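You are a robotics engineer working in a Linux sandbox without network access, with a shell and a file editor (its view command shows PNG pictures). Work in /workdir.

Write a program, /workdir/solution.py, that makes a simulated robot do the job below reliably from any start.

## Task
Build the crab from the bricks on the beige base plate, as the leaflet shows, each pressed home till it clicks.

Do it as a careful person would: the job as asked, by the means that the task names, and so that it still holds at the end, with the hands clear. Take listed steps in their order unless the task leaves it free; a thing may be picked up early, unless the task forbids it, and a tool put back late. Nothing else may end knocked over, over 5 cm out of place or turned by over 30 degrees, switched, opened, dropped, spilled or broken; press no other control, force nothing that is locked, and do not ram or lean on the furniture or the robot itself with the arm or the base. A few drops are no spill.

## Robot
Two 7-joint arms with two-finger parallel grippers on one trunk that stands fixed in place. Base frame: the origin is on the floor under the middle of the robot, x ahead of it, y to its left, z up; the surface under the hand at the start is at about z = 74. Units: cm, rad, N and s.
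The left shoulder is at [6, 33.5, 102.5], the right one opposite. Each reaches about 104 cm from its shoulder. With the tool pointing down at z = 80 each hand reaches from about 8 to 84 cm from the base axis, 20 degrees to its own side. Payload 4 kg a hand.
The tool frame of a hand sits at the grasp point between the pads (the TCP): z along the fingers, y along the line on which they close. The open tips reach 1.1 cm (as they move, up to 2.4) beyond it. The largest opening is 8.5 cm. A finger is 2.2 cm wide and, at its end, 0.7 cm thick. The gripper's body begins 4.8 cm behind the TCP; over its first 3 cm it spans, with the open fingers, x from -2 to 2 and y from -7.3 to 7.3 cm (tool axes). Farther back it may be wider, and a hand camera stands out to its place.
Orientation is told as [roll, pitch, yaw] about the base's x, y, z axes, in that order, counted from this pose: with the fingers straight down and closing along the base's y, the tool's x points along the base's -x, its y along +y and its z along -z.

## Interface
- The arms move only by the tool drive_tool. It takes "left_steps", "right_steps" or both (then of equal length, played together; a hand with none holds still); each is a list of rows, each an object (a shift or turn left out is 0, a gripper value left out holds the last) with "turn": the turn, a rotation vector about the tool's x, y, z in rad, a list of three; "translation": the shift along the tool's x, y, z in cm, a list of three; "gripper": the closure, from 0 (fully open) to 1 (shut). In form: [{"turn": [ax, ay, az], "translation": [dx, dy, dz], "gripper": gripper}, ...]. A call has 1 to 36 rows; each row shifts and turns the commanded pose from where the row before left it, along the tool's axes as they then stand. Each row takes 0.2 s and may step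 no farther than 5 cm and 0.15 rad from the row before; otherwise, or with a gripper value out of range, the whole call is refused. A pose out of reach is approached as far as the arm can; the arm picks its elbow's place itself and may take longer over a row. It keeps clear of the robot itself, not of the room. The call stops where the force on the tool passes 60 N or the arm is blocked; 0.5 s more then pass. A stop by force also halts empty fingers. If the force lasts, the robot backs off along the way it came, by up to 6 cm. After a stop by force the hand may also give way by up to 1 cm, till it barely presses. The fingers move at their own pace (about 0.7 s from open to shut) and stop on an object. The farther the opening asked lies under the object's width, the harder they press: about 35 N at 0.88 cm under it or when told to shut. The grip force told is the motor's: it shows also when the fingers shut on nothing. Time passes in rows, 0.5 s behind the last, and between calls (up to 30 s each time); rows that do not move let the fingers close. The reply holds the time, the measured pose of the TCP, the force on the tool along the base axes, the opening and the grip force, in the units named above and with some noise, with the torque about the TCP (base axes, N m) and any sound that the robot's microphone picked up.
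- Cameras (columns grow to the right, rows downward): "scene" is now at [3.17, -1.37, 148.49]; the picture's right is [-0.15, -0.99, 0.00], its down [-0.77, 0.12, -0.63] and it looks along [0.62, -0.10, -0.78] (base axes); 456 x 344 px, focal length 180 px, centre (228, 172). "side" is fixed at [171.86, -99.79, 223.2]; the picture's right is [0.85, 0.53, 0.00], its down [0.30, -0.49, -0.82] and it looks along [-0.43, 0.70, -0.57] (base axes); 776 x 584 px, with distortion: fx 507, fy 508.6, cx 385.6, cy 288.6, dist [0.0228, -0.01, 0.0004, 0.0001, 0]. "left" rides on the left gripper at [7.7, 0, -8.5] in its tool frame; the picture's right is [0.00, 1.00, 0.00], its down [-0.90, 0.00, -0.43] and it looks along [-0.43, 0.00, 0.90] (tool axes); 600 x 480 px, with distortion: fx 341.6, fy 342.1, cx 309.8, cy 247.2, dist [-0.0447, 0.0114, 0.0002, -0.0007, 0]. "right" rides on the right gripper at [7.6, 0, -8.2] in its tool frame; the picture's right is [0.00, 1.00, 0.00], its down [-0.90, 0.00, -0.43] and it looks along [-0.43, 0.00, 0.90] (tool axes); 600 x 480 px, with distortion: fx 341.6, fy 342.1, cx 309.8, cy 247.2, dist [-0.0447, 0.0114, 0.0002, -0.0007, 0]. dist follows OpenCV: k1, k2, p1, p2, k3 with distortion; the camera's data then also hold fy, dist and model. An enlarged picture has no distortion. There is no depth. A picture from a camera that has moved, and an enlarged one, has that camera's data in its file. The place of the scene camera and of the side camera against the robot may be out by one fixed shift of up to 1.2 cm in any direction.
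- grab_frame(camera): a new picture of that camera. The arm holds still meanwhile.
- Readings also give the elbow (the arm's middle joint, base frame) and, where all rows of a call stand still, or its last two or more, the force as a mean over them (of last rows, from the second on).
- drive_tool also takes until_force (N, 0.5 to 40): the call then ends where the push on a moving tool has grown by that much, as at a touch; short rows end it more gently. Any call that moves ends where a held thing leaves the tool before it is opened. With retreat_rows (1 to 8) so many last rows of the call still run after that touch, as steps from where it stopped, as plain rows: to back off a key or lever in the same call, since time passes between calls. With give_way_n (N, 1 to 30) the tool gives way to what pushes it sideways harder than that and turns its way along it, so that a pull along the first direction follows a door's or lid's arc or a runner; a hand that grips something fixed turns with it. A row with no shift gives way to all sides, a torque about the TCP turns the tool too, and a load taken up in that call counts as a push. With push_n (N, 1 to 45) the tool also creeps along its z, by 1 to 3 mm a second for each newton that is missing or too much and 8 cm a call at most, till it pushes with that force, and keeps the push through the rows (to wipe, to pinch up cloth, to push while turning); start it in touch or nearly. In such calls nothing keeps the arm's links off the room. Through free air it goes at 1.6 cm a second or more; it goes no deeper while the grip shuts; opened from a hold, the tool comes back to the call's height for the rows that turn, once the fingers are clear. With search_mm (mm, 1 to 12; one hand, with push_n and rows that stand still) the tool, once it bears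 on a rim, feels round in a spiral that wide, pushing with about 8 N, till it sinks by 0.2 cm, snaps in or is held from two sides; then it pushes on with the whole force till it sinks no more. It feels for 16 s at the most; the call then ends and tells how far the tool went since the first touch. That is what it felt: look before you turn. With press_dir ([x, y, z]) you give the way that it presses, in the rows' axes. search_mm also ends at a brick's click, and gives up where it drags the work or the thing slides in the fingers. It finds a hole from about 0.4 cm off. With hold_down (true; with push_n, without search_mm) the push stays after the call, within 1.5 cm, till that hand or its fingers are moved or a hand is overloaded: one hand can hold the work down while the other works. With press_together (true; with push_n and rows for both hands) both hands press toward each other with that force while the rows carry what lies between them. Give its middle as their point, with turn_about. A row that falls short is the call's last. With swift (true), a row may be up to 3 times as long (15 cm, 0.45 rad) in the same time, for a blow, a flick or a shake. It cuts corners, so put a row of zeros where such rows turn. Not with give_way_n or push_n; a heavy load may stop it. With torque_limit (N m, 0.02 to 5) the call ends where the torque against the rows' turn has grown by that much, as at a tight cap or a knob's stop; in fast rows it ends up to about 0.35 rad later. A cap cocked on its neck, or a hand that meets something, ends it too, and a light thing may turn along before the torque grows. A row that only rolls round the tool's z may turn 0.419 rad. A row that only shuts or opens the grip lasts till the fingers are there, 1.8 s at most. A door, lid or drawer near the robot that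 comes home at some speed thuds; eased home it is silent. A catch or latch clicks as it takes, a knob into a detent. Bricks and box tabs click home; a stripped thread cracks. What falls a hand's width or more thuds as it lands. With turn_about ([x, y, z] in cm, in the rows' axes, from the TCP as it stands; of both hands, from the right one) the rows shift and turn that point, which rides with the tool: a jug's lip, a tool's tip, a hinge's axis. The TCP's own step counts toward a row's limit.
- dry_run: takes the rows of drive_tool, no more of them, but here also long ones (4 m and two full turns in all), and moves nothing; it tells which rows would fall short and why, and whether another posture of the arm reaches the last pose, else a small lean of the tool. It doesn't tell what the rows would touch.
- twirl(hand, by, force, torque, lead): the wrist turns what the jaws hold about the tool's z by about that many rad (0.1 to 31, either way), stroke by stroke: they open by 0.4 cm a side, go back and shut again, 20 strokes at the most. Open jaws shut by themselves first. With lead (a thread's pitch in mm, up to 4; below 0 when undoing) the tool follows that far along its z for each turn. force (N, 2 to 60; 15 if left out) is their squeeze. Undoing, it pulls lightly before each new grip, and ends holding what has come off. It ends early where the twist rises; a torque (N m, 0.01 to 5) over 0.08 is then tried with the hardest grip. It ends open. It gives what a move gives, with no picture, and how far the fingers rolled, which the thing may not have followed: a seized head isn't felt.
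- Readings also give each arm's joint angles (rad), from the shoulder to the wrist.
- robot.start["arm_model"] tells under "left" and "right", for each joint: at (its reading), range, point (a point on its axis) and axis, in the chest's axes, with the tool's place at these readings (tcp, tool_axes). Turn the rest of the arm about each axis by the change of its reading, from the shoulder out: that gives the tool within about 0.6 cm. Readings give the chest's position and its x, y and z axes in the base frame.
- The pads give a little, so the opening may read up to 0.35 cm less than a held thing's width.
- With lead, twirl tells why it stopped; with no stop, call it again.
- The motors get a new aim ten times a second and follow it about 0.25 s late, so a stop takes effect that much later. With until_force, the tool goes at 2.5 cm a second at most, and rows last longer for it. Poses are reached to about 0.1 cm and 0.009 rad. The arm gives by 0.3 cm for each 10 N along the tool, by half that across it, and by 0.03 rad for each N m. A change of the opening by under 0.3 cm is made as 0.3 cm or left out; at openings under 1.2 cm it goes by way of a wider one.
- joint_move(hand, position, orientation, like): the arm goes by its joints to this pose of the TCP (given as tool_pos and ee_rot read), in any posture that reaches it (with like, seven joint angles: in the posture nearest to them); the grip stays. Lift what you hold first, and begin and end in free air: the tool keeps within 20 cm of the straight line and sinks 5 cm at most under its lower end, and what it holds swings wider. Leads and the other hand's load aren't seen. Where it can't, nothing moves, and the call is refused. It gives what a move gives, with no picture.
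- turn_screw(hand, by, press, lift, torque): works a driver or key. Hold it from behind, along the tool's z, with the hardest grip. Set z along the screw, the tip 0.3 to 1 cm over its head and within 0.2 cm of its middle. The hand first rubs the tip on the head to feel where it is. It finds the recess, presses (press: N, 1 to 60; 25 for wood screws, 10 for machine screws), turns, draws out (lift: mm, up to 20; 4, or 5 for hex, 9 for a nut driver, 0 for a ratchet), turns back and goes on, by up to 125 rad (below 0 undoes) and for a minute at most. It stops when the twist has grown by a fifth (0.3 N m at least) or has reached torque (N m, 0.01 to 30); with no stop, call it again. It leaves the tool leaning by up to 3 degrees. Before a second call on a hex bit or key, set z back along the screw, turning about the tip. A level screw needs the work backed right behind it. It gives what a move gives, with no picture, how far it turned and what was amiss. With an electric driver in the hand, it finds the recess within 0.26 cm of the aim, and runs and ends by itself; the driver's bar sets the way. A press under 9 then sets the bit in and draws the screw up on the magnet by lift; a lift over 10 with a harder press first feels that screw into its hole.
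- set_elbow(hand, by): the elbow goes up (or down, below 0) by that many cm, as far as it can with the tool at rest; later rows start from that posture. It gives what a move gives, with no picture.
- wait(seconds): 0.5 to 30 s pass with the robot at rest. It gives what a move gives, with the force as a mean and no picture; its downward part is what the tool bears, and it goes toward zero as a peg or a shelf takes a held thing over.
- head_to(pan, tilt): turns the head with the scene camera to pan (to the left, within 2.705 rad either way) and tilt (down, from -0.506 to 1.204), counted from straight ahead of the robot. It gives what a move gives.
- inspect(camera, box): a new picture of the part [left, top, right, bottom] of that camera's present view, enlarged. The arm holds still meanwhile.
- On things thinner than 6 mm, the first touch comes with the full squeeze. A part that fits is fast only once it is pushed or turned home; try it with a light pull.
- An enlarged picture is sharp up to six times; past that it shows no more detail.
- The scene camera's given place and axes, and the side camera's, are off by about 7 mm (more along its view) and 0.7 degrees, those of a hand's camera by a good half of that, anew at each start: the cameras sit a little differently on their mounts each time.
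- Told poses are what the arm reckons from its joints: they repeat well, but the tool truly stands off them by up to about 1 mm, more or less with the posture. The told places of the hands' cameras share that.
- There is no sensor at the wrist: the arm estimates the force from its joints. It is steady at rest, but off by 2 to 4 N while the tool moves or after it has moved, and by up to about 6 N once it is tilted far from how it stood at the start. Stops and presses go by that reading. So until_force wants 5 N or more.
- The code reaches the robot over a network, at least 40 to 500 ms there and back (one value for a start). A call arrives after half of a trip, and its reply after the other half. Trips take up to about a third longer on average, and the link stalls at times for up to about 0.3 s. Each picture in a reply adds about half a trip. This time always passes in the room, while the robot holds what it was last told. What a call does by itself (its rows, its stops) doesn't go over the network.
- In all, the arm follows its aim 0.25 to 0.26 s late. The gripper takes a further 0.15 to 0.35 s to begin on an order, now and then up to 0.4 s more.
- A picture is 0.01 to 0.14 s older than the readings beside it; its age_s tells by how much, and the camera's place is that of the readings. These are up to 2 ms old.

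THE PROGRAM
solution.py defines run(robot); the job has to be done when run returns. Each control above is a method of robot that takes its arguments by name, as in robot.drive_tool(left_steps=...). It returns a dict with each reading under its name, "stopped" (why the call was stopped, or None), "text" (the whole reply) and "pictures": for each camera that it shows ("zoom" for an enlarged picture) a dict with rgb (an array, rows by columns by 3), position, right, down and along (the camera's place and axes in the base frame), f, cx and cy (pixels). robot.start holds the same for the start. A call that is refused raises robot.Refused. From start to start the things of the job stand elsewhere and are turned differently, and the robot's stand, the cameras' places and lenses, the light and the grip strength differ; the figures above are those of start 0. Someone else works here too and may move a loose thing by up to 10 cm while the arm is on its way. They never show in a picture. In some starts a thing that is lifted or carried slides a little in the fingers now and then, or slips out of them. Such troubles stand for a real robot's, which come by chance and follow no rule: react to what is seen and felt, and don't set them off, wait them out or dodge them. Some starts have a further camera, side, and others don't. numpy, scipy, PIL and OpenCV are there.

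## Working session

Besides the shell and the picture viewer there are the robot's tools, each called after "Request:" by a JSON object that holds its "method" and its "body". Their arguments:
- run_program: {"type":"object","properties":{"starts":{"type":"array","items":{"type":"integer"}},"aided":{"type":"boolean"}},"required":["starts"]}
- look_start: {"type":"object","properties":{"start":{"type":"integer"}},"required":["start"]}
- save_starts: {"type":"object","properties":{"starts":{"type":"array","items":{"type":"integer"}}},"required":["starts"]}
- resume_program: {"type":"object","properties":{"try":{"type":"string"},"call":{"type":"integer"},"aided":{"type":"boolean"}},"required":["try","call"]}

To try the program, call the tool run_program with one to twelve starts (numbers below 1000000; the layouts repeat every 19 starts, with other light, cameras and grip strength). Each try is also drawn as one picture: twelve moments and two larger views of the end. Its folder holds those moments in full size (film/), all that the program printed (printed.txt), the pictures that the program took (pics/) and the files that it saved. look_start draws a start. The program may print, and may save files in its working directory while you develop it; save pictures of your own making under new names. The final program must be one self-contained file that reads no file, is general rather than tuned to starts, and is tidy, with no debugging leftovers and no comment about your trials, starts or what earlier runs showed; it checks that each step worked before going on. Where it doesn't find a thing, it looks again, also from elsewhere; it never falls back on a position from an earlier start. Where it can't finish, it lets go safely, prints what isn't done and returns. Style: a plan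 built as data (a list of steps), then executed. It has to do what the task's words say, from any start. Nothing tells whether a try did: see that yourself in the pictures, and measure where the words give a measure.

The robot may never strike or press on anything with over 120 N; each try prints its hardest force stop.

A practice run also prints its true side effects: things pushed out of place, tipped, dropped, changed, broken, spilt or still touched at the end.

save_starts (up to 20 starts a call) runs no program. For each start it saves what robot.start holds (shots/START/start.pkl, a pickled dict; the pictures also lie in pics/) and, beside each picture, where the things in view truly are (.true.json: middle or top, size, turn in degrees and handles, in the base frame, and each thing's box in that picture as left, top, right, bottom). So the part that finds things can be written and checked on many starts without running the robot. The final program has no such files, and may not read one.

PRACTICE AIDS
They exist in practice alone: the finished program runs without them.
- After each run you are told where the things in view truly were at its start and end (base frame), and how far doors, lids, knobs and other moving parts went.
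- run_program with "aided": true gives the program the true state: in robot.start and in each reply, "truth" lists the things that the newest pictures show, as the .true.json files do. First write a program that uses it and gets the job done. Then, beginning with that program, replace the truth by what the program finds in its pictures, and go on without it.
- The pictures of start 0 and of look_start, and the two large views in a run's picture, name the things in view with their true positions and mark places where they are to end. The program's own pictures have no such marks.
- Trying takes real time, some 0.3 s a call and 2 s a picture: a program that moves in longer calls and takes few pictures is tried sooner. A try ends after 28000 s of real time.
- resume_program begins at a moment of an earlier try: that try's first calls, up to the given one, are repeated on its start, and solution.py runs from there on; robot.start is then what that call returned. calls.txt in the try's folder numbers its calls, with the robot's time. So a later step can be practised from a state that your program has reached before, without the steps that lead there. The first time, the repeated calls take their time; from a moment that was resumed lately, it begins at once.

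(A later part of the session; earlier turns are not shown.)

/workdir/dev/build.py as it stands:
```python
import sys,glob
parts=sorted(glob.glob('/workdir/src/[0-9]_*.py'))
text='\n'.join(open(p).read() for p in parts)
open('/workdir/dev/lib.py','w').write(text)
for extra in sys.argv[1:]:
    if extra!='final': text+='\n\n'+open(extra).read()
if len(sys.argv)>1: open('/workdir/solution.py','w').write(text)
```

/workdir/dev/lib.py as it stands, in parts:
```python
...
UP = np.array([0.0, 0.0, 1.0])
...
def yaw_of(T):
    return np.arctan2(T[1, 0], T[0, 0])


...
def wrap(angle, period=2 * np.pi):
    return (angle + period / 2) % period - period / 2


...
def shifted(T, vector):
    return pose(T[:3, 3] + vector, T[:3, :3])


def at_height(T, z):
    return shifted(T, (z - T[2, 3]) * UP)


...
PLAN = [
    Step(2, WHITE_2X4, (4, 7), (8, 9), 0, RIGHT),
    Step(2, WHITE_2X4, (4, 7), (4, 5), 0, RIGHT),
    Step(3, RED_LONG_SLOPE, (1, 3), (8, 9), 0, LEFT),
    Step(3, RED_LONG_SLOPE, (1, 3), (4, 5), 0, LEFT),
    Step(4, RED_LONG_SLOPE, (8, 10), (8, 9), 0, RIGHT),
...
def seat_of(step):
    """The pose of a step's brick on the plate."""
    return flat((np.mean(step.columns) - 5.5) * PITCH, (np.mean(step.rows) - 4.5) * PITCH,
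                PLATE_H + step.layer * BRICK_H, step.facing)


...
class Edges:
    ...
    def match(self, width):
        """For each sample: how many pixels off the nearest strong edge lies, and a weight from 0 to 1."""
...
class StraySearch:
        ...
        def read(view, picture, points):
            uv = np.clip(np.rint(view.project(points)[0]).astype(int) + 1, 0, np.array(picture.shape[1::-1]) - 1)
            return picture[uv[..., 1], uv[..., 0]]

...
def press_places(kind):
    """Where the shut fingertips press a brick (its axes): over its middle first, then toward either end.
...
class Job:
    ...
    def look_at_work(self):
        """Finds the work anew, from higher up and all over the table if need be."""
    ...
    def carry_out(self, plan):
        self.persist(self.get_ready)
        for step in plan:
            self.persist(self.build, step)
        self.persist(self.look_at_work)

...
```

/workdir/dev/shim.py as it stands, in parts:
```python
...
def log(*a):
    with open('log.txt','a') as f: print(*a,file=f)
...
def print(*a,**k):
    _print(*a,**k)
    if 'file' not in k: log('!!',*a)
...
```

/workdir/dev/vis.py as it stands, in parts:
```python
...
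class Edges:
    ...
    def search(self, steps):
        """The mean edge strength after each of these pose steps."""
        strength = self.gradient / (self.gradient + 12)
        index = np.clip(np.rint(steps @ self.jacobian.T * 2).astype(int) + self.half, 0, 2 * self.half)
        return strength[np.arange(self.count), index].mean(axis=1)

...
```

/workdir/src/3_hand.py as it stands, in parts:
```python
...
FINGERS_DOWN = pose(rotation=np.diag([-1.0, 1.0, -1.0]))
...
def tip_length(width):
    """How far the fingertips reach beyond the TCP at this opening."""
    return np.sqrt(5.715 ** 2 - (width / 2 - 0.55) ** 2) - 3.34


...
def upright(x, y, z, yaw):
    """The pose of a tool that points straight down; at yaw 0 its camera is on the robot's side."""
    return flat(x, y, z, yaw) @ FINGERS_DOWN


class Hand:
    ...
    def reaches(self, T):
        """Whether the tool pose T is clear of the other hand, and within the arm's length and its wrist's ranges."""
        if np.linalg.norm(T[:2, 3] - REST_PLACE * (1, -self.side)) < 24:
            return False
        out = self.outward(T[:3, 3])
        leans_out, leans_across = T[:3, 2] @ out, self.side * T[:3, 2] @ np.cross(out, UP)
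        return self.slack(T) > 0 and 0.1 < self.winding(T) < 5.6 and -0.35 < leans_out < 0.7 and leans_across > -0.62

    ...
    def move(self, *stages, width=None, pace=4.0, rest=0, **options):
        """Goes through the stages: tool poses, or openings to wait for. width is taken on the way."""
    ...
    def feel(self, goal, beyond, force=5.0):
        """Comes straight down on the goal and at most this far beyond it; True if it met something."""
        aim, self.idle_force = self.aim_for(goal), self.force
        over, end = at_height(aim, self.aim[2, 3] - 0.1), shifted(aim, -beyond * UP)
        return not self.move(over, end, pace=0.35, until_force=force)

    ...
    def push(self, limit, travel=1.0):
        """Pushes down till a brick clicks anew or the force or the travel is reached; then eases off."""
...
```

```bash
cd /workdir && dev/S 180 194 runs/036_start101 | grep -v "fit " | cut -c1-130; echo ...; dev/S 217 234 runs/036_start103 | grep -v "fit " | cut -c1-130; echo ...; dev/S 1 30 runs/036_start104 | grep -v "fit \|^\.[0-9]" | cut -c1-130
```

```text
.180 479 l 4 [64.56 3.85 80.07] [.0 .003 -1.571] F [-.3 -.3 .4] w 4.55 .1
> pick right red 2x3 sloped(64.50 4.46 74.04 y90.0 t.0) grip(64.50 3.86 77.02 y-90.0 t.0)w3.16 #180 492s
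.181 482 l 11 [49.91 35.9 94.17] [-.002 .005 -1.038] F [.1 -1.0 1.7] w 4.55 .1
.182 487 r 22 [64.33 3.93 85.97] [.0 .005 1.574] F [.2 -.2 1.0] w 5.44 .0
 saw #183 2 of 15
.184 492 r 4 [64.33 3.75 79.23] [.0 .0 1.575] F [-.2 -.1 1.3] w 4.45 .1
.185 494 r 6 [64.57 3.73 76.94] [.0 .0 1.565] F [.6 -.9 1.3] w 4.45 .1
.186 496 r 1 [64.59 3.73 76.92] [-.002 .0 1.565] F [.5 -.7 1.0] w .0 32.8
.187 498 r 3 [64.6 3.75 80.95] [-.002 .0 1.565] F [.0 -.4 -.5] w 4.45 .1
!! trying again as the fingers missed the red 2x3 sloped
> look_at_work #187 505s
.188 500 r 4 [61.75 -7.39 87.91] [-.001 .005 1.402] F [.3 .3 .9] w 8.48 .0
 saw #189 3 of 14 plate (61.35 -10.32 74.00 y-89.5 t.1)
== state 189 built 5
> take step4[5] #189 509s
> search_for red 2x3 sloped 1 #189 509s
> survey #189 509s
.190 510 r 34 [54.06 -33.22 106.21] [-.005 -.003 -.386] F [-.6 1.6 .3] w 8.48 .0
 saw #191 6 of 14 plate (61.32 -10.26 74.01 y-89.5 t.1)
.192 514 r 5 [55.91 -17.36 98.09] [-.003 -.005 -.082] F [-.1 -.1 -.2] w 8.48 .1
 saw #193 5 of 14 plate (61.33 -10.31 74.03 y-89.5 t.1)
.194 520 r 6 [72.06 -30.51 98.22] [.073 -.189 -.356] F [-.7 .5 1.6] w 8.48 .2
< survey [view#191,view#193,view#195,view#197]
...
.217 472 l 4 [55.17 10.67 80.36] [.001 .007 1.049] F [.2 -.3 -1.4] w 4.46 .1
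> pick right red 2x3 sloped(54.47 9.52 74.06 y-119.9 t.0) grip(54.77 10.04 77.04 y60.1 t.0)w3.16 #217 509s
.218 474 l 8 [49.99 35.98 94.15] [.003 .003 1.543] F [.4 -.1 -1.3] w 4.46 .2
.219 477 r 12 [54.76 10.04 86.01] [.0 -.002 -2.101] F [-.2 -1.5 -.2] w 5.45 .1
 saw #220 2 of 15
.221 480 r 4 [54.64 10.09 79.31] [.002 -.002 -2.096] F [1.1 -1.0 -1.3] w 4.49 .0
.222 481 r 6 [54.78 10.06 78.51] [.0 -.002 -2.096] F [-.9 -1.0 -.4] w 4.49 .2 touch
.223 482 r 1 [54.73 9.99 82.41] [.002 -.002 -2.096] F [-.5 -1.4 -1.6] w 4.46 .1
!! trying again as the fingers met something beside the red 2x3 sloped
> look_at_work #223 517s
.224 484 r 6 [57.58 -9.22 88.05] [.004 .0 -2.375] F [.5 -1.1 -1.7] w 8.48 .1
 saw #225 2 of 15 plate (59.85 -6.99 74.07 y-116.2 t.2)
== state 225 built 5
> take step4[5] #225 521s
> pick right red 2x3 sloped(54.41 9.57 74.07 y-120.2 t.0) grip(54.71 10.09 77.05 y59.8 t.0)w3.16 #225 521s
.226 488 r 6 [54.72 10.09 86.03] [-.001 -.002 -2.105] F [-.6 -.8 -.1] w 5.48 .0
 saw #227 2 of 15
!! trying again as the red 2x3 sloped is not where it was seen
> look_at_work #227 526s
.228 491 r 6 [57.62 -9.07 88.05] [.0 .003 -2.374] F [.7 -.4 -1.6] w 8.48 .0
 saw #229 2 of 15 plate (59.86 -7.04 74.09 y-116.2 t.2)
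== state 229 built 5
> take step4[5] #229 531s
> pick right red 2x3 sloped(51.44 9.68 74.06 y-108.5 t.0) grip(51.63 10.25 77.04 y71.5 t.0)w3.16 #229 531s
.230 495 r 6 [51.63 10.3 86.02] [.002 .002 -1.897] F [-.6 -1.1 -.6] w 5.48 .2
 saw #231 2 of 15
.232 497 r 4 [51.63 10.27 79.32] [.0 .0 -1.897] F [.8 -.1 -1.1] w 4.49 .0
.233 499 r 6 [51.66 10.2 77.03] [.0 .0 -1.897] F [-.1 -.1 .9] w 4.49 .1
.234 501 r 1 [51.67 10.2 77.03] [.0 .0 -1.897] F [-.2 .1 .7] w 3.17 25.1
> lower_to_seat step4[5] #234 538s
...
> survey [[56,20,24,.00]] #2 2s
 saw #5 8 of 7 plate (67.68 -9.01 74.39 y-79.0 t1.5)
 saw #8 11 of 17 plate (67.50 -8.97 73.85 y-78.5 t1.6)
< survey [view#5,view#8]
> tune left #8 23s
 saw #12 1 of 16
 saw #14 5 of 17
 saw #16 3 of 17 plate (68.01 -8.74 72.87 y-77.5 t.3)
 saw #12 1 of 17
 saw #14 5 of 17
 saw #16 3 of 17 plate (68.17 -9.32 72.95 y-77.0 t.5)
 calibration None table 74.08526466054639
!! trying again as the left camera showed too little to steer by
> survey [[54,34,32,.00],[56,20,24,.00],[72,28,24,.20],[70,8,24,.30]] #16 70s
 saw #18 10 of 19
 saw #20 10 of 19 plate (68.46 -10.03 72.69 y-78.0 t.5)
 saw #22 6 of 19
 saw #24 4 of 19 plate (68.55 -9.77 72.80 y-77.9 t.4)
 saw #27 8 of 20 plate (67.82 -8.78 74.72 y-78.6 t.5)
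 saw #29 6 of 20 plate (67.67 -8.97 74.77 y-78.7 t.4)
< survey [view#18,view#20,view#22,view#24]
```

```bash
cd /workdir && cat > dev/_recheck.py <<'P'
# ---- practice hook: after the build, press the top bricks again; a click means that one had come loose
def HOOK(job):
    Job.carry_out(job,PLAN)
    hand=job.builder
    for i in (18,19,14,15,13,8,9):
        step=PLAN[i]; hand.clicked=False
        seat=job.scene.work@seat_of(step); place=press_places(step.kind)[0]
        spin=np.pi*(abs(wrap(yaw_of(hand.aim@FINGERS_DOWN)-yaw_of(seat)))>np.pi/2)
        tool=seat@upright(*(place+tip_length(0)*UP),spin)
        if not hand.reaches(tool): tool=seat@upright(*(place+tip_length(0)*UP),spin+np.pi)
        hand.move(at_height(hand.aim,88),at_height(tool,88),0)
        hand.move(shifted(tool,1.3*UP),rest=1); hand.feel(tool,.4); z=hand.tool[2,3]-tool[2,3]
        hand.push(15 if i>17 else 22 if i<10 else 36)
        log('RECHECK',i,'click' if hand.clicked else 'quiet','%.2f %.2f'%(z,hand.tool[2,3]-tool[2,3]))
        hand.move(shifted(hand.aim,3*UP))
    hand.move(at_height(hand.aim,88)); job.look_at_work()
P
python dev/build.py dev/shim.py dev/_recheck.py
```

```text
(no output)
```

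Request:
{"method": "run_program", "body": {"starts": [106,107,108,109,110,111], "aided": true}}

```text
start 106: the program ran to its end; ended at 1318 s after 659 calls; force stops 0; side effects: none; picture: runs/037_start106/film.png
truly, at the start (base frame, cm): beige base plate middle [73.7, -9.4, 74.5], turned -93.0 degrees; white two-by-four brick middle [71.2, 28.6, 75.2], turned 95.0 degrees; white two-by-four brick middle [71.8, 12.0, 75.2], turned -105.0 degrees; red two-by-three sloped brick middle [58.8, -50.9, 75.2], turned -114.0 degrees; red two-by-three sloped brick middle [79.0, 14.8, 75.2], turned -78.0 degrees; red two-by-three sloped brick middle [79.6, -28.0, 75.2], turned 112.0 degrees; red two-by-three sloped brick middle [64.8, -46.1, 75.2], turned -93.0 degrees; orange two-by-four brick middle [82.4, 6.6, 75.2], turned -54.0 degrees; orange two-by-four brick middle [52.7, -1.3, 75.2], turned 106.0 degrees; orange two-by-two sloped brick middle [59.2, -27.8, 75.2], turned 97.0 degrees; orange two-by-two sloped brick middle [73.1, 20.7, 75.2], turned -77.0 degrees; red two-by-six brick middle [71.3, -28.7, 75.2], turned -103.0 degrees; red two-by-six brick middle [65.0, -33.3, 75.2], turned -90.0 degrees; red two-by-six brick middle [64.7, 11.2, 75.2], turned -98.0 degrees; red two-by-four brick middle [85.5, 19.9, 75.2], turned 75.0 degrees; red two-by-four sloped brick middle [64.9, 24.3, 75.2], turned 15.0 degrees
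truly, at the end (base frame, cm): beige base plate middle [56.0, -7.6, 74.5], turned -89.0 degrees; white two-by-four brick middle [56.0, -7.6, 75.8], turned 91.0 degrees; white two-by-four brick middle [62.4, -7.5, 75.8], turned -89.0 degrees; red two-by-three sloped brick middle [55.9, -2.0, 75.8], turned 91.0 degrees; red two-by-three sloped brick middle [56.1, -13.2, 75.8], turned -89.0 degrees; red two-by-three sloped brick middle [62.5, -13.1, 75.8], turned -89.0 degrees; red two-by-three sloped brick middle [62.3, -1.9, 75.8], turned 91.0 degrees; orange two-by-four brick middle [51.3, -12.5, 75.8], turned 1.0 degrees; orange two-by-four brick middle [51.1, -2.9, 75.8], turned -179.0 degrees; orange two-by-two sloped brick middle [49.5, -2.9, 77.7], turned -179.0 degrees; orange two-by-two sloped brick middle [49.7, -12.5, 77.7], turned -179.0 degrees; red two-by-six brick middle [59.2, -7.6, 77.7], turned 1.0 degrees; red two-by-six brick middle [59.1, -4.4, 77.7], turned 1.0 degrees; red two-by-six brick middle [59.2, -10.8, 77.7], turned -179.0 degrees; red two-by-four brick middle [60.8, -7.6, 79.6], turned 1.0 degrees; red two-by-four sloped brick middle [60.8, -10.8, 79.7], turned -89.0 degrees

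start 107: the program ran to its end; ended at 1290 s after 665 calls; force stops 0; side effects: none; picture: runs/037_start107/film.png
truly, at the start (base frame, cm): beige base plate middle [69.8, -8.3, 74.5], turned -105.0 degrees; white two-by-four brick middle [71.2, 25.7, 75.2], turned 83.0 degrees; white two-by-four brick middle [71.8, 10.2, 75.2], turned -92.0 degrees; red two-by-three sloped brick middle [54.8, -51.1, 75.2], turned -123.0 degrees; red two-by-three sloped brick middle [79.3, 19.7, 75.2], turned -97.0 degrees; red two-by-three sloped brick middle [78.9, -29.5, 75.2], turned 87.0 degrees; red two-by-three sloped brick middle [63.7, -48.4, 75.2], turned -105.0 degrees; orange two-by-four brick middle [81.3, 9.3, 75.2], turned -66.0 degrees; orange two-by-four brick middle [56.4, 8.8, 75.2], turned 95.0 degrees; orange two-by-two sloped brick middle [57.6, -24.3, 75.2], turned 98.0 degrees; orange two-by-two sloped brick middle [70.6, 16.8, 75.2], turned -86.0 degrees; red two-by-six brick middle [70.9, -33.8, 75.2], turned -96.0 degrees; red two-by-six brick middle [64.5, -34.1, 75.2], turned -86.0 degrees; red two-by-six brick middle [65.0, 16.5, 75.2], turned -99.0 degrees; red two-by-four brick middle [82.6, 28.6, 75.2], turned 76.0 degrees; red two-by-four sloped brick middle [63.0, 30.8, 75.2], turned 4.0 degrees
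truly, at the end (base frame, cm): beige base plate middle [58.5, -8.9, 74.5], turned -107.0 degrees; white two-by-four brick middle [64.6, -10.8, 75.8], turned 73.0 degrees; white two-by-four brick middle [58.5, -8.9, 75.8], turned -107.0 degrees; red two-by-three sloped brick middle [60.1, -3.6, 75.8], turned 73.0 degrees; red two-by-three sloped brick middle [56.8, -14.3, 75.8], turned -107.0 degrees; red two-by-three sloped brick middle [62.9, -16.2, 75.8], turned -107.0 degrees; red two-by-three sloped brick middle [66.3, -5.5, 75.8], turned 73.0 degrees; orange two-by-four brick middle [52.5, -12.1, 75.8], turned -17.0 degrees; orange two-by-four brick middle [55.3, -2.9, 75.8], turned 163.0 degrees; orange two-by-two sloped brick middle [53.8, -2.4, 77.7], turned 163.0 degrees; orange two-by-two sloped brick middle [50.9, -11.6, 77.7], turned 163.0 degrees; red two-by-six brick middle [60.6, -12.9, 77.7], turned -17.0 degrees; red two-by-six brick middle [61.5, -9.9, 77.7], turned -17.0 degrees; red two-by-six brick middle [62.5, -6.8, 77.7], turned 163.0 degrees; red two-by-four brick middle [63.1, -10.4, 79.6], turned -17.0 degrees; red two-by-four sloped brick middle [62.1, -13.4, 79.7], turned -107.0 degrees
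trying again, as the red 2x3 sloped brick slipped out of the fingers
trying again, as something lies where the orange 2x2 sloped brick was to go

start 108: the program ran to its end; ended at 1474 s after 709 calls; force stops 0; side effects: none; picture: runs/037_start108/film.png
truly, at the start (base frame, cm): beige base plate middle [68.7, -10.2, 74.5], turned -101.0 degrees; white two-by-four brick middle [71.1, 26.0, 75.2], turned 65.0 degrees; white two-by-four brick middle [71.7, 11.1, 75.2], turned -91.0 degrees; red two-by-three sloped brick middle [53.5, -43.0, 75.2], turned -77.0 degrees; red two-by-three sloped brick middle [78.2, 13.9, 75.2], turned -82.0 degrees; red two-by-three sloped brick middle [66.6, -30.1, 75.2], turned 79.0 degrees; red two-by-three sloped brick middle [64.5, -39.9, 75.2], turned -100.0 degrees; orange two-by-four brick middle [78.1, 6.1, 75.2], turned -104.0 degrees; orange two-by-four brick middle [54.0, 6.2, 75.2], turned 111.0 degrees; orange two-by-two sloped brick middle [60.7, -27.9, 75.2], turned 76.0 degrees; orange two-by-two sloped brick middle [61.2, 6.8, 75.2], turned -96.0 degrees; red two-by-six brick middle [72.2, -31.4, 75.2], turned -94.0 degrees; red two-by-six brick middle [54.7, -20.9, 75.2], turned -99.0 degrees; red two-by-six brick middle [66.3, 15.9, 75.2], turned -86.0 degrees; red two-by-four brick middle [86.4, 23.5, 75.2], turned 94.0 degrees; red two-by-four sloped brick middle [63.5, 25.7, 75.2], turned 3.0 degrees
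truly, at the end (base frame, cm): beige base plate middle [62.1, -14.0, 74.5], turned -102.0 degrees; white two-by-four brick middle [68.4, -15.3, 75.8], turned 78.0 degrees; white two-by-four brick middle [62.1, -14.0, 75.8], turned -102.0 degrees; red two-by-three sloped brick middle [67.2, -20.8, 75.8], turned -102.0 degrees; red two-by-three sloped brick middle [61.0, -19.4, 75.8], turned -102.0 degrees; red two-by-three sloped brick middle [69.5, -9.8, 75.8], turned 78.0 degrees; red two-by-three sloped brick middle [63.3, -8.5, 75.8], turned 78.0 degrees; orange two-by-four brick middle [56.4, -17.7, 75.8], turned 168.0 degrees; orange two-by-four brick middle [58.4, -8.3, 75.8], turned 168.0 degrees; orange two-by-two sloped brick middle [54.9, -17.3, 77.7], turned 168.0 degrees; orange two-by-two sloped brick middle [56.9, -7.9, 77.7], turned 168.0 degrees; red two-by-six brick middle [65.3, -14.6, 77.7], turned -12.0 degrees; red two-by-six brick middle [65.9, -11.5, 77.7], turned -12.0 degrees; red two-by-six brick middle [64.6, -17.7, 77.7], turned -12.0 degrees; red two-by-four brick middle [66.8, -14.9, 79.6], turned 168.0 degrees; red two-by-four sloped brick middle [66.2, -18.1, 79.6], turned -102.0 degrees
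trying again, as the white 2x4 brick slipped out of the fingers
trying again, as the red 2x6 brick slipped out of the fingers
trying again, as something lies where the black round brick was to go

start 109: the program ran to its end; ended at 1186 s after 626 calls; force stops 0; side effects: none; picture: runs/037_start109/film.png
truly, at the start (base frame, cm): beige base plate middle [70.7, -11.9, 74.5], turned -101.0 degrees; white two-by-four brick middle [71.2, 25.6, 75.2], turned 101.0 degrees; white two-by-four brick middle [71.5, 9.2, 75.2], turned -115.0 degrees; red two-by-three sloped brick middle [54.0, -41.1, 75.2], turned -71.0 degrees; red two-by-three sloped brick middle [80.0, 19.2, 75.2], turned -106.0 degrees; red two-by-three sloped brick middle [83.5, -27.7, 75.2], turned 106.0 degrees; red two-by-three sloped brick middle [61.5, -43.6, 75.2], turned -100.0 degrees; orange two-by-four brick middle [79.7, 7.3, 75.2], turned -77.0 degrees; orange two-by-four brick middle [59.2, 6.5, 75.2], turned 95.0 degrees; orange two-by-two sloped brick middle [59.0, -26.7, 75.2], turned 117.0 degrees; orange two-by-two sloped brick middle [74.2, 17.6, 75.2], turned -94.0 degrees; red two-by-six brick middle [71.0, -31.3, 75.2], turned -81.0 degrees; red two-by-six brick middle [64.5, -34.4, 75.2], turned -93.0 degrees; red two-by-six brick middle [65.0, 10.8, 75.2], turned -96.0 degrees; red two-by-four brick middle [88.8, 17.9, 75.2], turned 93.0 degrees; red two-by-four sloped brick middle [62.5, 25.5, 75.2], turned -8.0 degrees
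truly, at the end (base frame, cm): beige base plate middle [59.5, -10.9, 74.5], turned -97.0 degrees; white two-by-four brick middle [59.5, -10.9, 75.8], turned -97.0 degrees; white two-by-four brick middle [65.8, -11.7, 75.8], turned 83.0 degrees; red two-by-three sloped brick middle [66.5, -6.1, 75.8], turned 83.0 degrees; red two-by-three sloped brick middle [65.1, -17.2, 75.8], turned -97.0 degrees; red two-by-three sloped brick middle [58.8, -16.5, 75.8], turned -97.0 degrees; red two-by-three sloped brick middle [60.2, -5.3, 75.8], turned 83.0 degrees; orange two-by-four brick middle [54.1, -15.1, 75.8], turned -7.0 degrees; orange two-by-four brick middle [55.3, -5.5, 75.8], turned 173.0 degrees; orange two-by-two sloped brick middle [53.7, -5.3, 77.7], turned 173.0 degrees; orange two-by-two sloped brick middle [52.5, -14.9, 77.7], turned 173.0 degrees; red two-by-six brick middle [62.6, -11.3, 77.7], turned -7.0 degrees; red two-by-six brick middle [63.0, -8.1, 77.7], turned -7.0 degrees; red two-by-six brick middle [62.3, -14.5, 77.7], turned -7.0 degrees; red two-by-four brick middle [64.2, -11.5, 79.7], turned -7.0 degrees; red two-by-four sloped brick middle [63.8, -14.7, 79.7], turned -97.0 degrees

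start 110: the program ran to its end; ended at 1261 s after 649 calls; force stops 0; side effects: none; picture: runs/037_start110/film.png
truly, at the start (base frame, cm): beige base plate middle [73.8, -10.3, 74.5], turned -106.0 degrees; white two-by-four brick middle [72.6, 28.7, 75.2], turned 95.0 degrees; white two-by-four brick middle [72.6, 11.3, 75.2], turned -90.0 degrees; red two-by-three sloped brick middle [59.2, -42.9, 75.2], turned -88.0 degrees; red two-by-three sloped brick middle [78.9, 16.7, 75.2], turned -118.0 degrees; red two-by-three sloped brick middle [78.4, -34.9, 75.2], turned 105.0 degrees; red two-by-three sloped brick middle [75.6, -48.6, 75.2], turned -85.0 degrees; orange two-by-four brick middle [86.6, 9.5, 75.2], turned -80.0 degrees; orange two-by-four brick middle [56.4, 7.3, 75.2], turned 81.0 degrees; orange two-by-two sloped brick middle [52.8, -26.0, 75.2], turned 116.0 degrees; orange two-by-two sloped brick middle [71.8, 19.4, 75.2], turned -87.0 degrees; red two-by-six brick middle [71.1, -30.4, 75.2], turned -99.0 degrees; red two-by-six brick middle [65.0, -33.3, 75.2], turned -90.0 degrees; red two-by-six brick middle [66.5, 15.5, 75.2], turned -90.0 degrees; red two-by-four brick middle [87.6, 24.3, 75.2], turned 121.0 degrees; red two-by-four sloped brick middle [63.5, 27.7, 75.2], turned -21.0 degrees
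truly, at the end (base frame, cm): beige base plate middle [61.3, -11.1, 74.5], turned -120.0 degrees; white two-by-four brick middle [66.8, -14.3, 75.8], turned 60.0 degrees; white two-by-four brick middle [61.3, -11.1, 75.8], turned -120.0 degrees; red two-by-three sloped brick middle [58.5, -16.0, 75.8], turned -120.0 degrees; red two-by-three sloped brick middle [64.0, -19.1, 75.8], turned -120.0 degrees; red two-by-three sloped brick middle [64.1, -6.2, 75.8], turned 60.0 degrees; red two-by-three sloped brick middle [69.6, -9.4, 75.8], turned 60.0 degrees; orange two-by-four brick middle [54.7, -12.9, 75.8], turned -30.0 degrees; orange two-by-four brick middle [59.5, -4.5, 75.8], turned 150.0 degrees; orange two-by-two sloped brick middle [58.1, -3.7, 77.7], turned 150.0 degrees; orange two-by-two sloped brick middle [53.3, -12.1, 77.7], turned 150.0 degrees; red two-by-six brick middle [64.1, -12.7, 77.7], turned -30.0 degrees; red two-by-six brick middle [62.5, -15.5, 77.7], turned -30.0 degrees; red two-by-six brick middle [65.6, -9.9, 77.7], turned 150.0 degrees; red two-by-four brick middle [65.4, -13.5, 79.7], turned 150.0 degrees; red two-by-four sloped brick middle [63.8, -16.3, 79.7], turned -120.0 degrees

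start 111: the program ran to its end; ended at 1192 s after 630 calls; force stops 0; side effects: none; picture: runs/037_start111/film.png
truly, at the start (base frame, cm): beige base plate middle [70.8, -9.9, 74.5], turned -67.0 degrees; white two-by-four brick middle [71.6, 28.7, 75.2], turned 87.0 degrees; white two-by-four brick middle [71.1, 10.0, 75.2], turned -98.0 degrees; red two-by-three sloped brick middle [53.6, -44.5, 75.2], turned -67.0 degrees; red two-by-three sloped brick middle [78.5, 19.8, 75.2], turned -61.0 degrees; red two-by-three sloped brick middle [78.1, -33.2, 75.2], turned 122.0 degrees; red two-by-three sloped brick middle [61.2, -45.8, 75.2], turned -65.0 degrees; orange two-by-four brick middle [77.3, 9.2, 75.2], turned -69.0 degrees; orange two-by-four brick middle [54.1, 0.0, 75.2], turned 99.0 degrees; orange two-by-two sloped brick middle [58.9, -31.6, 75.2], turned 105.0 degrees; orange two-by-two sloped brick middle [71.0, 18.6, 75.2], turned -80.0 degrees; red two-by-six brick middle [72.3, -33.9, 75.2], turned -89.0 degrees; red two-by-six brick middle [64.4, -29.4, 75.2], turned -92.0 degrees; red two-by-six brick middle [65.4, 16.4, 75.2], turned -86.0 degrees; red two-by-four brick middle [87.5, 24.7, 75.2], turned 122.0 degrees; red two-by-four sloped brick middle [65.5, 26.4, 75.2], turned 5.0 degrees
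truly, at the end (base frame, cm): beige base plate middle [62.7, -9.2, 74.5], turned -73.0 degrees; white two-by-four brick middle [68.8, -7.3, 75.8], turned 107.0 degrees; white two-by-four brick middle [62.7, -9.2, 75.8], turned -73.0 degrees; red two-by-three sloped brick middle [67.2, -2.0, 75.8], turned 107.0 degrees; red two-by-three sloped brick middle [64.4, -14.6, 75.8], turned -73.0 degrees; red two-by-three sloped brick middle [70.5, -12.7, 75.8], turned -73.0 degrees; red two-by-three sloped brick middle [61.1, -3.9, 75.8], turned 107.0 degrees; orange two-by-four brick middle [59.6, -15.2, 75.8], turned -163.0 degrees; orange two-by-four brick middle [56.7, -6.1, 75.8], turned 17.0 degrees; orange two-by-two sloped brick middle [58.0, -15.7, 77.7], turned -163.0 degrees; orange two-by-two sloped brick middle [55.2, -6.5, 77.7], turned -163.0 degrees; red two-by-six brick middle [65.8, -8.3, 77.7], turned 17.0 degrees; red two-by-six brick middle [64.8, -5.2, 77.7], turned 17.0 degrees; red two-by-six brick middle [66.7, -11.3, 77.7], turned -163.0 degrees; red two-by-four brick middle [67.3, -7.8, 79.6], turned -163.0 degrees; red two-by-four sloped brick middle [68.3, -10.9, 79.7], turned -73.0 degrees
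```

```bash
cd /workdir; dev/R runs/037_start*; for r in runs/037_start*; do echo $r $(grep RECHECK $r/log.txt | cut -c9-| tr '\n' '|'); done
```

```text
runs/037_start106 t 1318 grip 37.5 Fmax 36 ['end #659 2287s real, cpu 157']
  clicks 11111111111111111111 presses 00000000000110000000 rings 31112133331111123332
runs/037_start107 t 1290 grip 31.9 Fmax 38 ['end #665 1875s real, cpu 197']
  clicks 11111111111111111111 presses 00000000000110000000 rings 11111111111111111111
   5 left#178; #179 the red 2x3 sloped slipped out of the fingers; #194 something lies where the orange 2x2 sloped was to go
runs/037_start108 t 1474 grip 20.8 Fmax 38 ['end #709 2177s real, cpu 246']
  clicks 11111111111111111111 presses 00000000000110100000 rings 11111111111111111121
   1 left#104; #105 the white 2x4 slipped out of the fingers
   12 left#374; #375 the red 2x6 slipped out of the fingers
   19 #622 something lies where the black round was to go
runs/037_start109 t 1186 grip 34.2 Fmax 35 ['end #626 1866s real, cpu 159']
  clicks 11111111111111111111 presses 00000000000110000000 rings 11111111111111121111
runs/037_start110 t 1261 grip 38.9 Fmax 37 ['end #649 1929s real, cpu 169']
  clicks 11111111111111111111 presses 00000000000110000000 rings 11111111111111111111
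runs/037_start111 t 1192 grip 26.1 Fmax 37 ['end #630 1809s real, cpu 156']
  clicks 11111111111111111112 presses 00000000000110000000 rings 11111121111111112211
   0 left#49
runs/037_start106 18 quiet -0.01 -0.01|19 quiet 0.00 0.00|14 quiet -0.01 -0.02|15 quiet 0.01 -0.00|13 quiet 0.01 -0.00|8 quiet 0.01 0.00|9 quiet 0.02 0.02|
runs/037_start107 18 quiet -0.03 -0.03|19 quiet 0.02 0.01|14 quiet -0.09 -0.18|15 quiet 0.00 0.00|13 quiet 0.02 0.02|8 quiet -0.05 -0.17|9 quiet -0.09 -0.28|
runs/037_start108 18 quiet -0.03 -0.03|19 quiet -0.04 -0.04|14 quiet -0.02 -0.02|15 quiet -0.03 -0.03|13 quiet -0.03 -0.03|8 quiet 0.00 -0.01|9 quiet -0.01 -0.03|
runs/037_start109 18 quiet -0.03 -0.03|19 quiet -0.02 -0.03|14 quiet -0.03 -0.03|15 quiet -0.07 -0.26|13 quiet -0.03 -0.04|8 quiet -0.07 -0.29|9 quiet -0.14 -0.37|
runs/037_start110 18 quiet -0.06 -0.06|19 quiet -0.02 -0.02|14 quiet -0.06 -0.06|15 quiet -0.02 -0.03|13 quiet -0.04 -0.04|8 quiet -0.03 -0.32|9 quiet -0.22 -0.49|
runs/037_start111 18 quiet 0.01 0.01|19 quiet 0.00 0.00|14 quiet 0.01 -0.00|15 quiet -0.00 -0.01|13 quiet -0.01 -0.01|8 click 0.03 0.01|9 quiet 0.04 0.02|
```

```bash
cd /workdir; grep "== state" runs/037_start111/log.txt | sed -n 8,13p | tr '\n' ' '; echo; awk '/== state .* built 8$/{f=1} /== state .* built 10$/{f=0} f' runs/037_start111/log.txt | grep -v "  fit" | sed 's/the force on the tool change/touch/; s/, / /g; s/^    //; s/ 0\./ ./g; s/-0\./-./g; s/\[0\./[./g' | cut -c1-125 | tail -62
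```

```text
== state 219 built 7 == state 247 built 8 == state 274 built 9 == state 299 built 10 == state 318 built 11 == state 347 built 12 
.252 522 l 6 [70.99 19.0 77.06] [.004 .0 1.75] F [-.3 -.8 .6] w 4.49 .0 
.253 524 l 1 [71.0 19.0 77.11] [.004 .0 1.75] F [-.3 -.8 .6] w 3.17 25.6 
> put_down step=step6[8] #253 716s
.254 527 l 8 [59.37 3.17 80.16] [.002 -.002 1.569] F [-.2 .9 .5] w 3.17 25.9 
.255 530 l 12 [59.55 3.26 77.11] [.002 -.002 1.569] F [-.3 .3 .0] w 3.17 25.9 touch
.256 532 l 4 [59.52 3.31 80.08] [.0 -.002 1.569] F [.1 .9 -1.0] w 4.44 .1 
> pick right orange 2x2 sloped brick(59.54 2.99 74.09 y-90.1 t0.0) grip(59.54 3.29 77.07 y89.9 t0.0)w3.16 #256 724s
.257 535 l 11 [49.91 36.06 93.99] [.007 .002 2.142] F [.6 -.4 -1.2] w 4.44 .0 
.258 538 r 13 [59.45 3.26 86.02] [.005 .0 -1.57] F [1.5 -1.2 -.7] w 5.44 .0 
  saw #259 2 of 12 plate (63.15 -10.67 74.01 y-70.5 t0.1)
.260 540 r 4 [59.47 3.2 79.27] [.005 .002 -1.581] F [1.0 -2.4 .3] w 4.44 .0 
.261 542 r 6 [59.59 3.28 76.92] [.003 .0 -1.581] F [1.4 -3.0 .0] w 4.44 .0 
.262 544 r 1 [59.59 3.28 76.96] [-.004 .002 -1.582] F [1.4 -3.2 .3] w 3.17 26.2 
> lower_to_seat step6[8] #262 736s
.263 547 r 12 [55.84 -8.18 81.18] [.005 .007 -2.801] F [2.3 -2.7 -.1] w 3.17 26.0 
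.265 549 r 2 [55.89 -8.13 80.44] [.005 .005 -2.801] F [2.4 -3.5 -1.3] w 3.17 25.9 
> touch_down step6[8] #265 743s
.267 551 r 5 [55.98 -8.12 79.95] [.005 .007 -2.801] F [3.0 -3.6 .3] w 3.17 25.7 touch
< touch_down (55.97 -8.09 79.49 y19.6 t0.3)
> find_studs step6[8] (55.97 -8.09 79.49 y19.6 t0.3) #267 747s
.268 556 r 24 [55.89 -7.97 79.79] [-.009 .005 -2.8] F [1.4 -1.5 2.3] w 3.17 25.6 
< find_studs True
.270 558 r 4 [55.85 -8.01 79.53] [.0 .004 -2.798] F [2.8 -1.2 9.5] w 3.17 26.0  heard: click
.271 559 r 1 [55.85 -8.03 79.54] [-.007 .005 -2.798] F [2.0 -2.7 3.0] w 3.17 25.4 
> stand_back step6[8] #271 763s
.272 560 r 3 [55.83 -7.99 81.92] [-.014 .01 -2.8] F [2.1 -1.8 -1.1] w 4.04 .0  heard: pop
.273 562 r 4 [55.9 -7.98 84.43] [-.014 .01 -2.8] F [1.1 -2.4 -.4] w 6.04 .0 
< stand_back [ .053 -.015 -.005 -.014 -.013  .001]
== state 274 built 9
> take step6[9] #274 768s
> set_aside red 2x6 brick(64.45 -29.20 73.85 y87.7 t0.1) [orange 2x2 sloped brick(58.94 -31.53 74.00 y104.8 t0.1)] #274 768s
> pick right red 2x6 brick(64.45 -29.20 73.85 y87.7 t0.1) grip(64.44 -29.20 76.84 y-92.3 t0.1)w3.16 #274 768s
.275 566 r 16 [64.37 -29.29 85.7] [-.002 -.007 1.531] F [-.5 -1.0 -.2] w 5.44 .0 
  saw #276 5 of 11 plate (63.28 -10.48 73.91 y-71.0 t0.2)
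.277 570 r 4 [64.4 -29.33 79.09] [-.002 -.007 1.532] F [1.6 -2.7 -1.0] w 4.44 .1 
.278 572 r 6 [64.49 -29.27 76.94] [.0 .002 1.524] F [1.0 -2.5 .4] w 4.44 .1 
.279 573 r 1 [64.5 -29.27 76.99] [.0 .002 1.524] F [.9 -2.4 .5] w 3.17 25.8 
> put_down [orange 2x2 sloped brick(58.94 -31.53 74.00 y104.8 t0.1),place for handing over(53.50 3.00 73.98 y0.0 t0.0)] #279 
.280 575 r 6 [64.97 -37.01 79.98] [.002 -.002 1.567] F [.8 -1.3 -.2] w 3.17 25.9 
.281 578 r 11 [65.0 -36.91 77.0] [-.007 -.002 1.576] F [1.3 -1.7 .5] w 3.17 25.9 touch
.282 580 r 4 [64.94 -36.94 80.06] [-.007 .0 1.576] F [2.3 -1.9 -1.6] w 4.44 .1 
> pick right orange 2x2 sloped brick(58.88 -31.50 73.99 y105.1 t0.1) grip(58.96 -31.79 76.97 y-74.9 t0.1)w3.16 #282 787s
.283 581 r 4 [58.95 -31.76 85.97] [.007 -.002 1.833] F [1.0 -2.3 -1.1] w 5.44 .1 
  saw #284 3 of 11 
.285 584 r 4 [59.03 -31.84 79.22] [.005 .0 1.822] F [1.3 -1.8 -.3] w 4.44 .0 
.286 586 r 6 [58.99 -31.86 76.97] [.005 .0 1.831] F [1.5 -1.9 -.3] w 4.44 .0 
.287 588 r 1 [59.0 -31.85 76.97] [.005 .0 1.831] F [1.4 -1.9 -.1] w 3.17 25.7 
> lower_to_seat step6[9] #287 797s
.288 592 r 15 [59.16 -17.06 80.96] [.005 -.007 -2.814] F [.3 -2.8 -1.7] w 3.17 26.5 
.290 594 r 2 [58.91 -16.86 80.58] [.0 .012 -2.814] F [.8 -3.2 -1.2] w 3.17 25.7 
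> touch_down step6[9] #290 806s
.292 596 r 5 [58.92 -16.96 79.95] [.003 .0 -2.804] F [.9 -3.0 -1.2] w 3.17 25.9 touch
< touch_down (58.92 -16.94 79.50 y19.0 t0.3)
> find_studs step6[9] (58.92 -16.94 79.50 y19.0 t0.3) #292 810s
.293 601 r 24 [58.81 -16.92 79.79] [-.006 .005 -2.812] F [.7 -.1 2.5] w 3.17 25.9 
< find_studs True
.295 603 r 4 [58.81 -16.9 79.54] [-.002 .002 -2.812] F [1.6 .2 9.2] w 3.17 25.3  heard: click
.296 604 r 1 [58.8 -16.95 79.54] [-.005 .002 -2.812] F [1.4 -.1 1.6] w 3.17 25.5 
> stand_back step6[9] #296 826s
.297 605 r 3 [58.82 -16.92 81.93] [-.012 .005 -2.812] F [2.3 -2.3 -1.6] w 4.04 .0 
.298 606 r 4 [58.78 -16.95 84.42] [-.012 .007 -2.812] F [.2 -2.5 -1.3] w 6.04 .1 
< stand_back [ .031 -.011  .024 -.012 -.011  .002]
```

```bash
cd /workdir && dev/S 608 626 runs/037_start111 | cut -c1-125; echo; dev/S 46 51 runs/037_start111 | cut -c1-150; echo; dev/S 586 600 runs/037_start109 | cut -c1-125
```

```text
.608 1163 r 4 [67.34 -7.71 83.1] [.0 .002 -2.843] F [3.7 -.4 24.1] w .0 21.5
.609 1164 r 4 [67.34 -7.71 83.09] [.0 .002 -2.843] F [4.4 .4 32.0] w .0 15.9
.610 1165 r 3 [67.33 -7.71 83.09] [.0 .003 -2.843] F [4.2 -.2 35.7] w .0 15.7
.611 1166 r 3 [67.34 -7.71 83.11] [.0 .0 -2.843] F [-.7 -1.4 1.9] w .0 21.4
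RECHECK 13 quiet -.01 -.01
.612 1167 r 1 [67.35 -7.69 86.0] [.0 .0 -2.843] F [3.3 -3.0 -2.2] w .0 20.8
.613 1169 r 6 [54.24 -6.65 88.08] [-.002 .0 -2.85] F [1.3 -1.3 -1.4] w .0 20.4
.614 1170 r 3 [54.28 -6.64 82.1] [-.002 -.004 -2.85] F [.4 -1.6 -.7] w .0 21.2
.615 1172 r 6 [54.26 -6.74 80.8] [.004 .005 -2.85] F [.4 -2.2 2.3] w .0 21.7 touch heard: click
.616 1174 r 4 [54.26 -6.71 80.77] [.003 .007 -2.848] F [.1 -1.9 11.1] w .0 15.8
.617 1175 r 4 [54.25 -6.71 80.76] [.003 .011 -2.848] F [.3 -2.6 21.7] w .0 15.4
.618 1176 r 1 [54.26 -6.71 80.78] [.003 .007 -2.848] F [.1 -3.1 3.5] w .0 16.1
RECHECK 8 click .03 .01
.619 1177 r 1 [54.28 -6.75 83.7] [.003 .009 -2.848] F [3.2 -.8 -.3] w .0 20.9
.620 1178 r 6 [57.08 -15.92 88.0] [.0 .003 -2.846] F [1.1 -.5 .6] w .0 21.2
.621 1180 r 3 [57.07 -15.92 82.09] [.002 .003 -2.845] F [1.1 -2.5 -1.6] w .0 20.7
.622 1182 r 6 [57.13 -15.89 80.81] [.002 .003 -2.846] F [-.3 -2.8 .5] w .0 21.5 touch
.623 1183 r 4 [57.11 -15.87 80.77] [.0 .007 -2.846] F [2.0 -2.0 9.6] w .0 16.3
.624 1184 r 4 [57.11 -15.86 80.76] [.003 .007 -2.847] F [1.0 -2.3 20.7] w .0 15.9
.625 1185 r 1 [57.12 -15.87 80.79] [.0 -.002 -2.846] F [-.6 -3.5 3.0] w .0 15.7
RECHECK 9 quiet .04 .02
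.626 1186 r 1 [57.1 -15.92 83.7] [.0 .0 -2.846] F [.1 -3.2 -.8] w .0 21.4

.46 136 r 10 [70.91 -9.9 78.32] [-.002 .0 -1.18] F [.9 -1.5 -.4] w 4.12 .1
.47 138 r 7 [70.96 -9.9 77.2] [-.002 .0 -1.18] F [.6 -2.6 .3] w 4.12 .1 touch
.48 142 r 17 [62.91 -11.7 77.09] [.009 .002 -1.182] F [1.0 -3.0 9.2] w 4.24 1.4
.49 143 r 2 [62.62 -11.79 79.29] [-.002 .002 -1.18] F [1.3 -2.4 -.2] w 4.12 .1 the held thing left the tool stopped in row 2 (
> look_at_work #49 208s
.50 145 r 4 [71.96 -12.66 87.95] [.0 -.003 -1.197] F [1.1 -2.4 -.5] w 8.52 .1
 saw #51 3 of 20 plate (63.48 -11.39 73.94 y-68.1 t.1)
> take step2[0] #51 212s
> pick left white 2x4(71.47 28.79 74.11 y87.1 t.0) grip(71.47 28.79 77.09 y-92.9 t.0)w3.16 #51 212s

.586 1130 r 4 [64.32 -7.43 82.75] [.007 -.005 -1.693] F [1.1 .4 16.5] w .0 24.2
.587 1131 r 4 [64.31 -7.43 82.75] [.009 -.003 -1.693] F [3.6 1.5 24.1] w .0 23.9
.588 1133 r 4 [64.32 -7.43 82.74] [.005 -.003 -1.693] F [4.3 2.6 31.8] w .0 23.5
.589 1134 r 2 [64.32 -7.45 82.77] [.002 .002 -1.693] F [-.9 .3 1.1] w .0 24.1
RECHECK 14 quiet -.03 -.03
.590 1135 r 1 [64.27 -7.47 85.56] [.002 .002 -1.691] F [.5 -.7 .4] w .0 17.7
.591 1136 r 5 [63.16 -15.96 87.99] [.002 .002 -1.693] F [.1 -.1 .1] w .0 18.2
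.592 1137 r 2 [63.17 -15.94 84.04] [.002 .002 -1.693] F [.1 -1.1 -.4] w .0 17.6
.593 1139 r 6 [63.24 -15.93 82.74] [.002 .002 -1.693] F [.0 .0 1.1] w .0 18.1 touch
.594 1141 r 4 [63.19 -16.02 82.69] [.001 -.002 -1.693] F [-.8 -1.6 9.1] w .0 24.1
.595 1142 r 4 [63.15 -16.07 82.65] [.003 .002 -1.698] F [1.2 -2.2 16.8] w .0 23.8
.596 1144 r 4 [63.15 -16.16 82.53] [.004 .002 -1.693] F [1.0 -3.5 25.2] w .0 24.1
.597 1145 r 4 [63.13 -16.16 82.52] [.005 .004 -1.698] F [.4 -4.4 33.7] w .0 22.9
.598 1146 r 2 [63.25 -15.98 82.55] [.002 .002 -1.693] F [-.5 -1.7 2.4] w .0 23.8
RECHECK 15 quiet -.07 -.26
.599 1147 r 1 [63.18 -15.92 85.4] [.0 .002 -1.692] F [-.5 -.3 -.6] w .0 18.1
.600 1150 r 14 [63.74 -11.72 88.0] [.0 -.002 -.126] F [-.4 -.7 -.2] w .0 18.6
```

```bash
cd /workdir; cat runs/0[23]*/log.txt | grep -o "heard: [a-z, ]*" | sed 's/ stops so far.*//; s/ stopped in.*//' | sort | uniq -c; python - <<'P'
import re,glob
for r in sorted(glob.glob('runs/0[23]*')):
    try: L=open(r+'/log.txt').read().split('\n')
    except: continue
    b=None; last=''; prev=[]
    for i,l in enumerate(L):
        m=re.match(r'== state (\d+) built (\d+)',l)
        if m: b=int(m.group(2))
        if l.startswith('> '): last=l.split()[1]
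        if 'pop' in l and 'heard' in l:
            nxt=[x for x in L[i+1:i+60] if 'heard' in x or x.startswith('== state')][:1]
            print(r[5:],'brick',b,last,re.sub(r', ',' ',l[4:110]),re.search(r'heard.*',l).group(0)[:30],'| next:',nxt and (re.search(r'heard.*|== state.*',nxt[0]).group(0)[:22]))
P
```

```text
    790 heard: click
      1 heard: click, click
      7 heard: pop
      5 heard: thud
      2 heard: thud, thud
022_start10 brick 9 find_studs .291 601 r 1 [57.94 -19.45 79.83] [-0.007 0.004 -2.641] F [0.0 1.7 -2.1] w 3.15 37.1  heard: pop heard: pop | next: == state 294 built 10
022_start10 brick 17 stand_back .493 980 r 3 [61.58 -14.71 84.11] [-0.014 0.016 -2.621] F [-1.5 0.6 -1.3] w 4.03 0.1  heard: pop heard: pop | next: == state 495 built 18
022_start8 brick 16 stand_back .474 965 r 3 [63.98 -6.3 84.13] [0.016 0.0 2.541] F [-1.6 -1.0 0.6] w 4.05 0.0  heard: pop heard: pop | next: == state 476 built 17
022_start8 brick 19 stand_back .552 1114 r 3 [60.0 -10.47 86.09] [0.007 -0.019 2.545] F [-2.5 0.3 0.6] w 2.45 0.1  heard: pop heard: pop | next: []
033_start16 brick 16 stand_back .508 1020 r 3 [63.38 -8.51 84.08] [-0.009 0.004 -2.77] F [-1.0 -1.0 -0.1] w 4.05 0.0  heard: pop sto heard: pop stops so far: 1 | next: == state 510 built 17
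036_start103 brick 18 pick .562 1056 l 1 [57.32 30.92 77.08] [-0.003 0.004 -1.045] F [-0.5 -0.3 0.0] w 1.55 24.7  heard: pop heard: pop | next: heard: click
037_start111 brick 8 stand_back .272 560 r 3 [55.83 -7.99 81.92] [-0.014 0.01 -2.8] F [2.1 -1.8 -1.1] w 4.04 0.0  heard: pop heard: pop | next: == state 274 built 9
```

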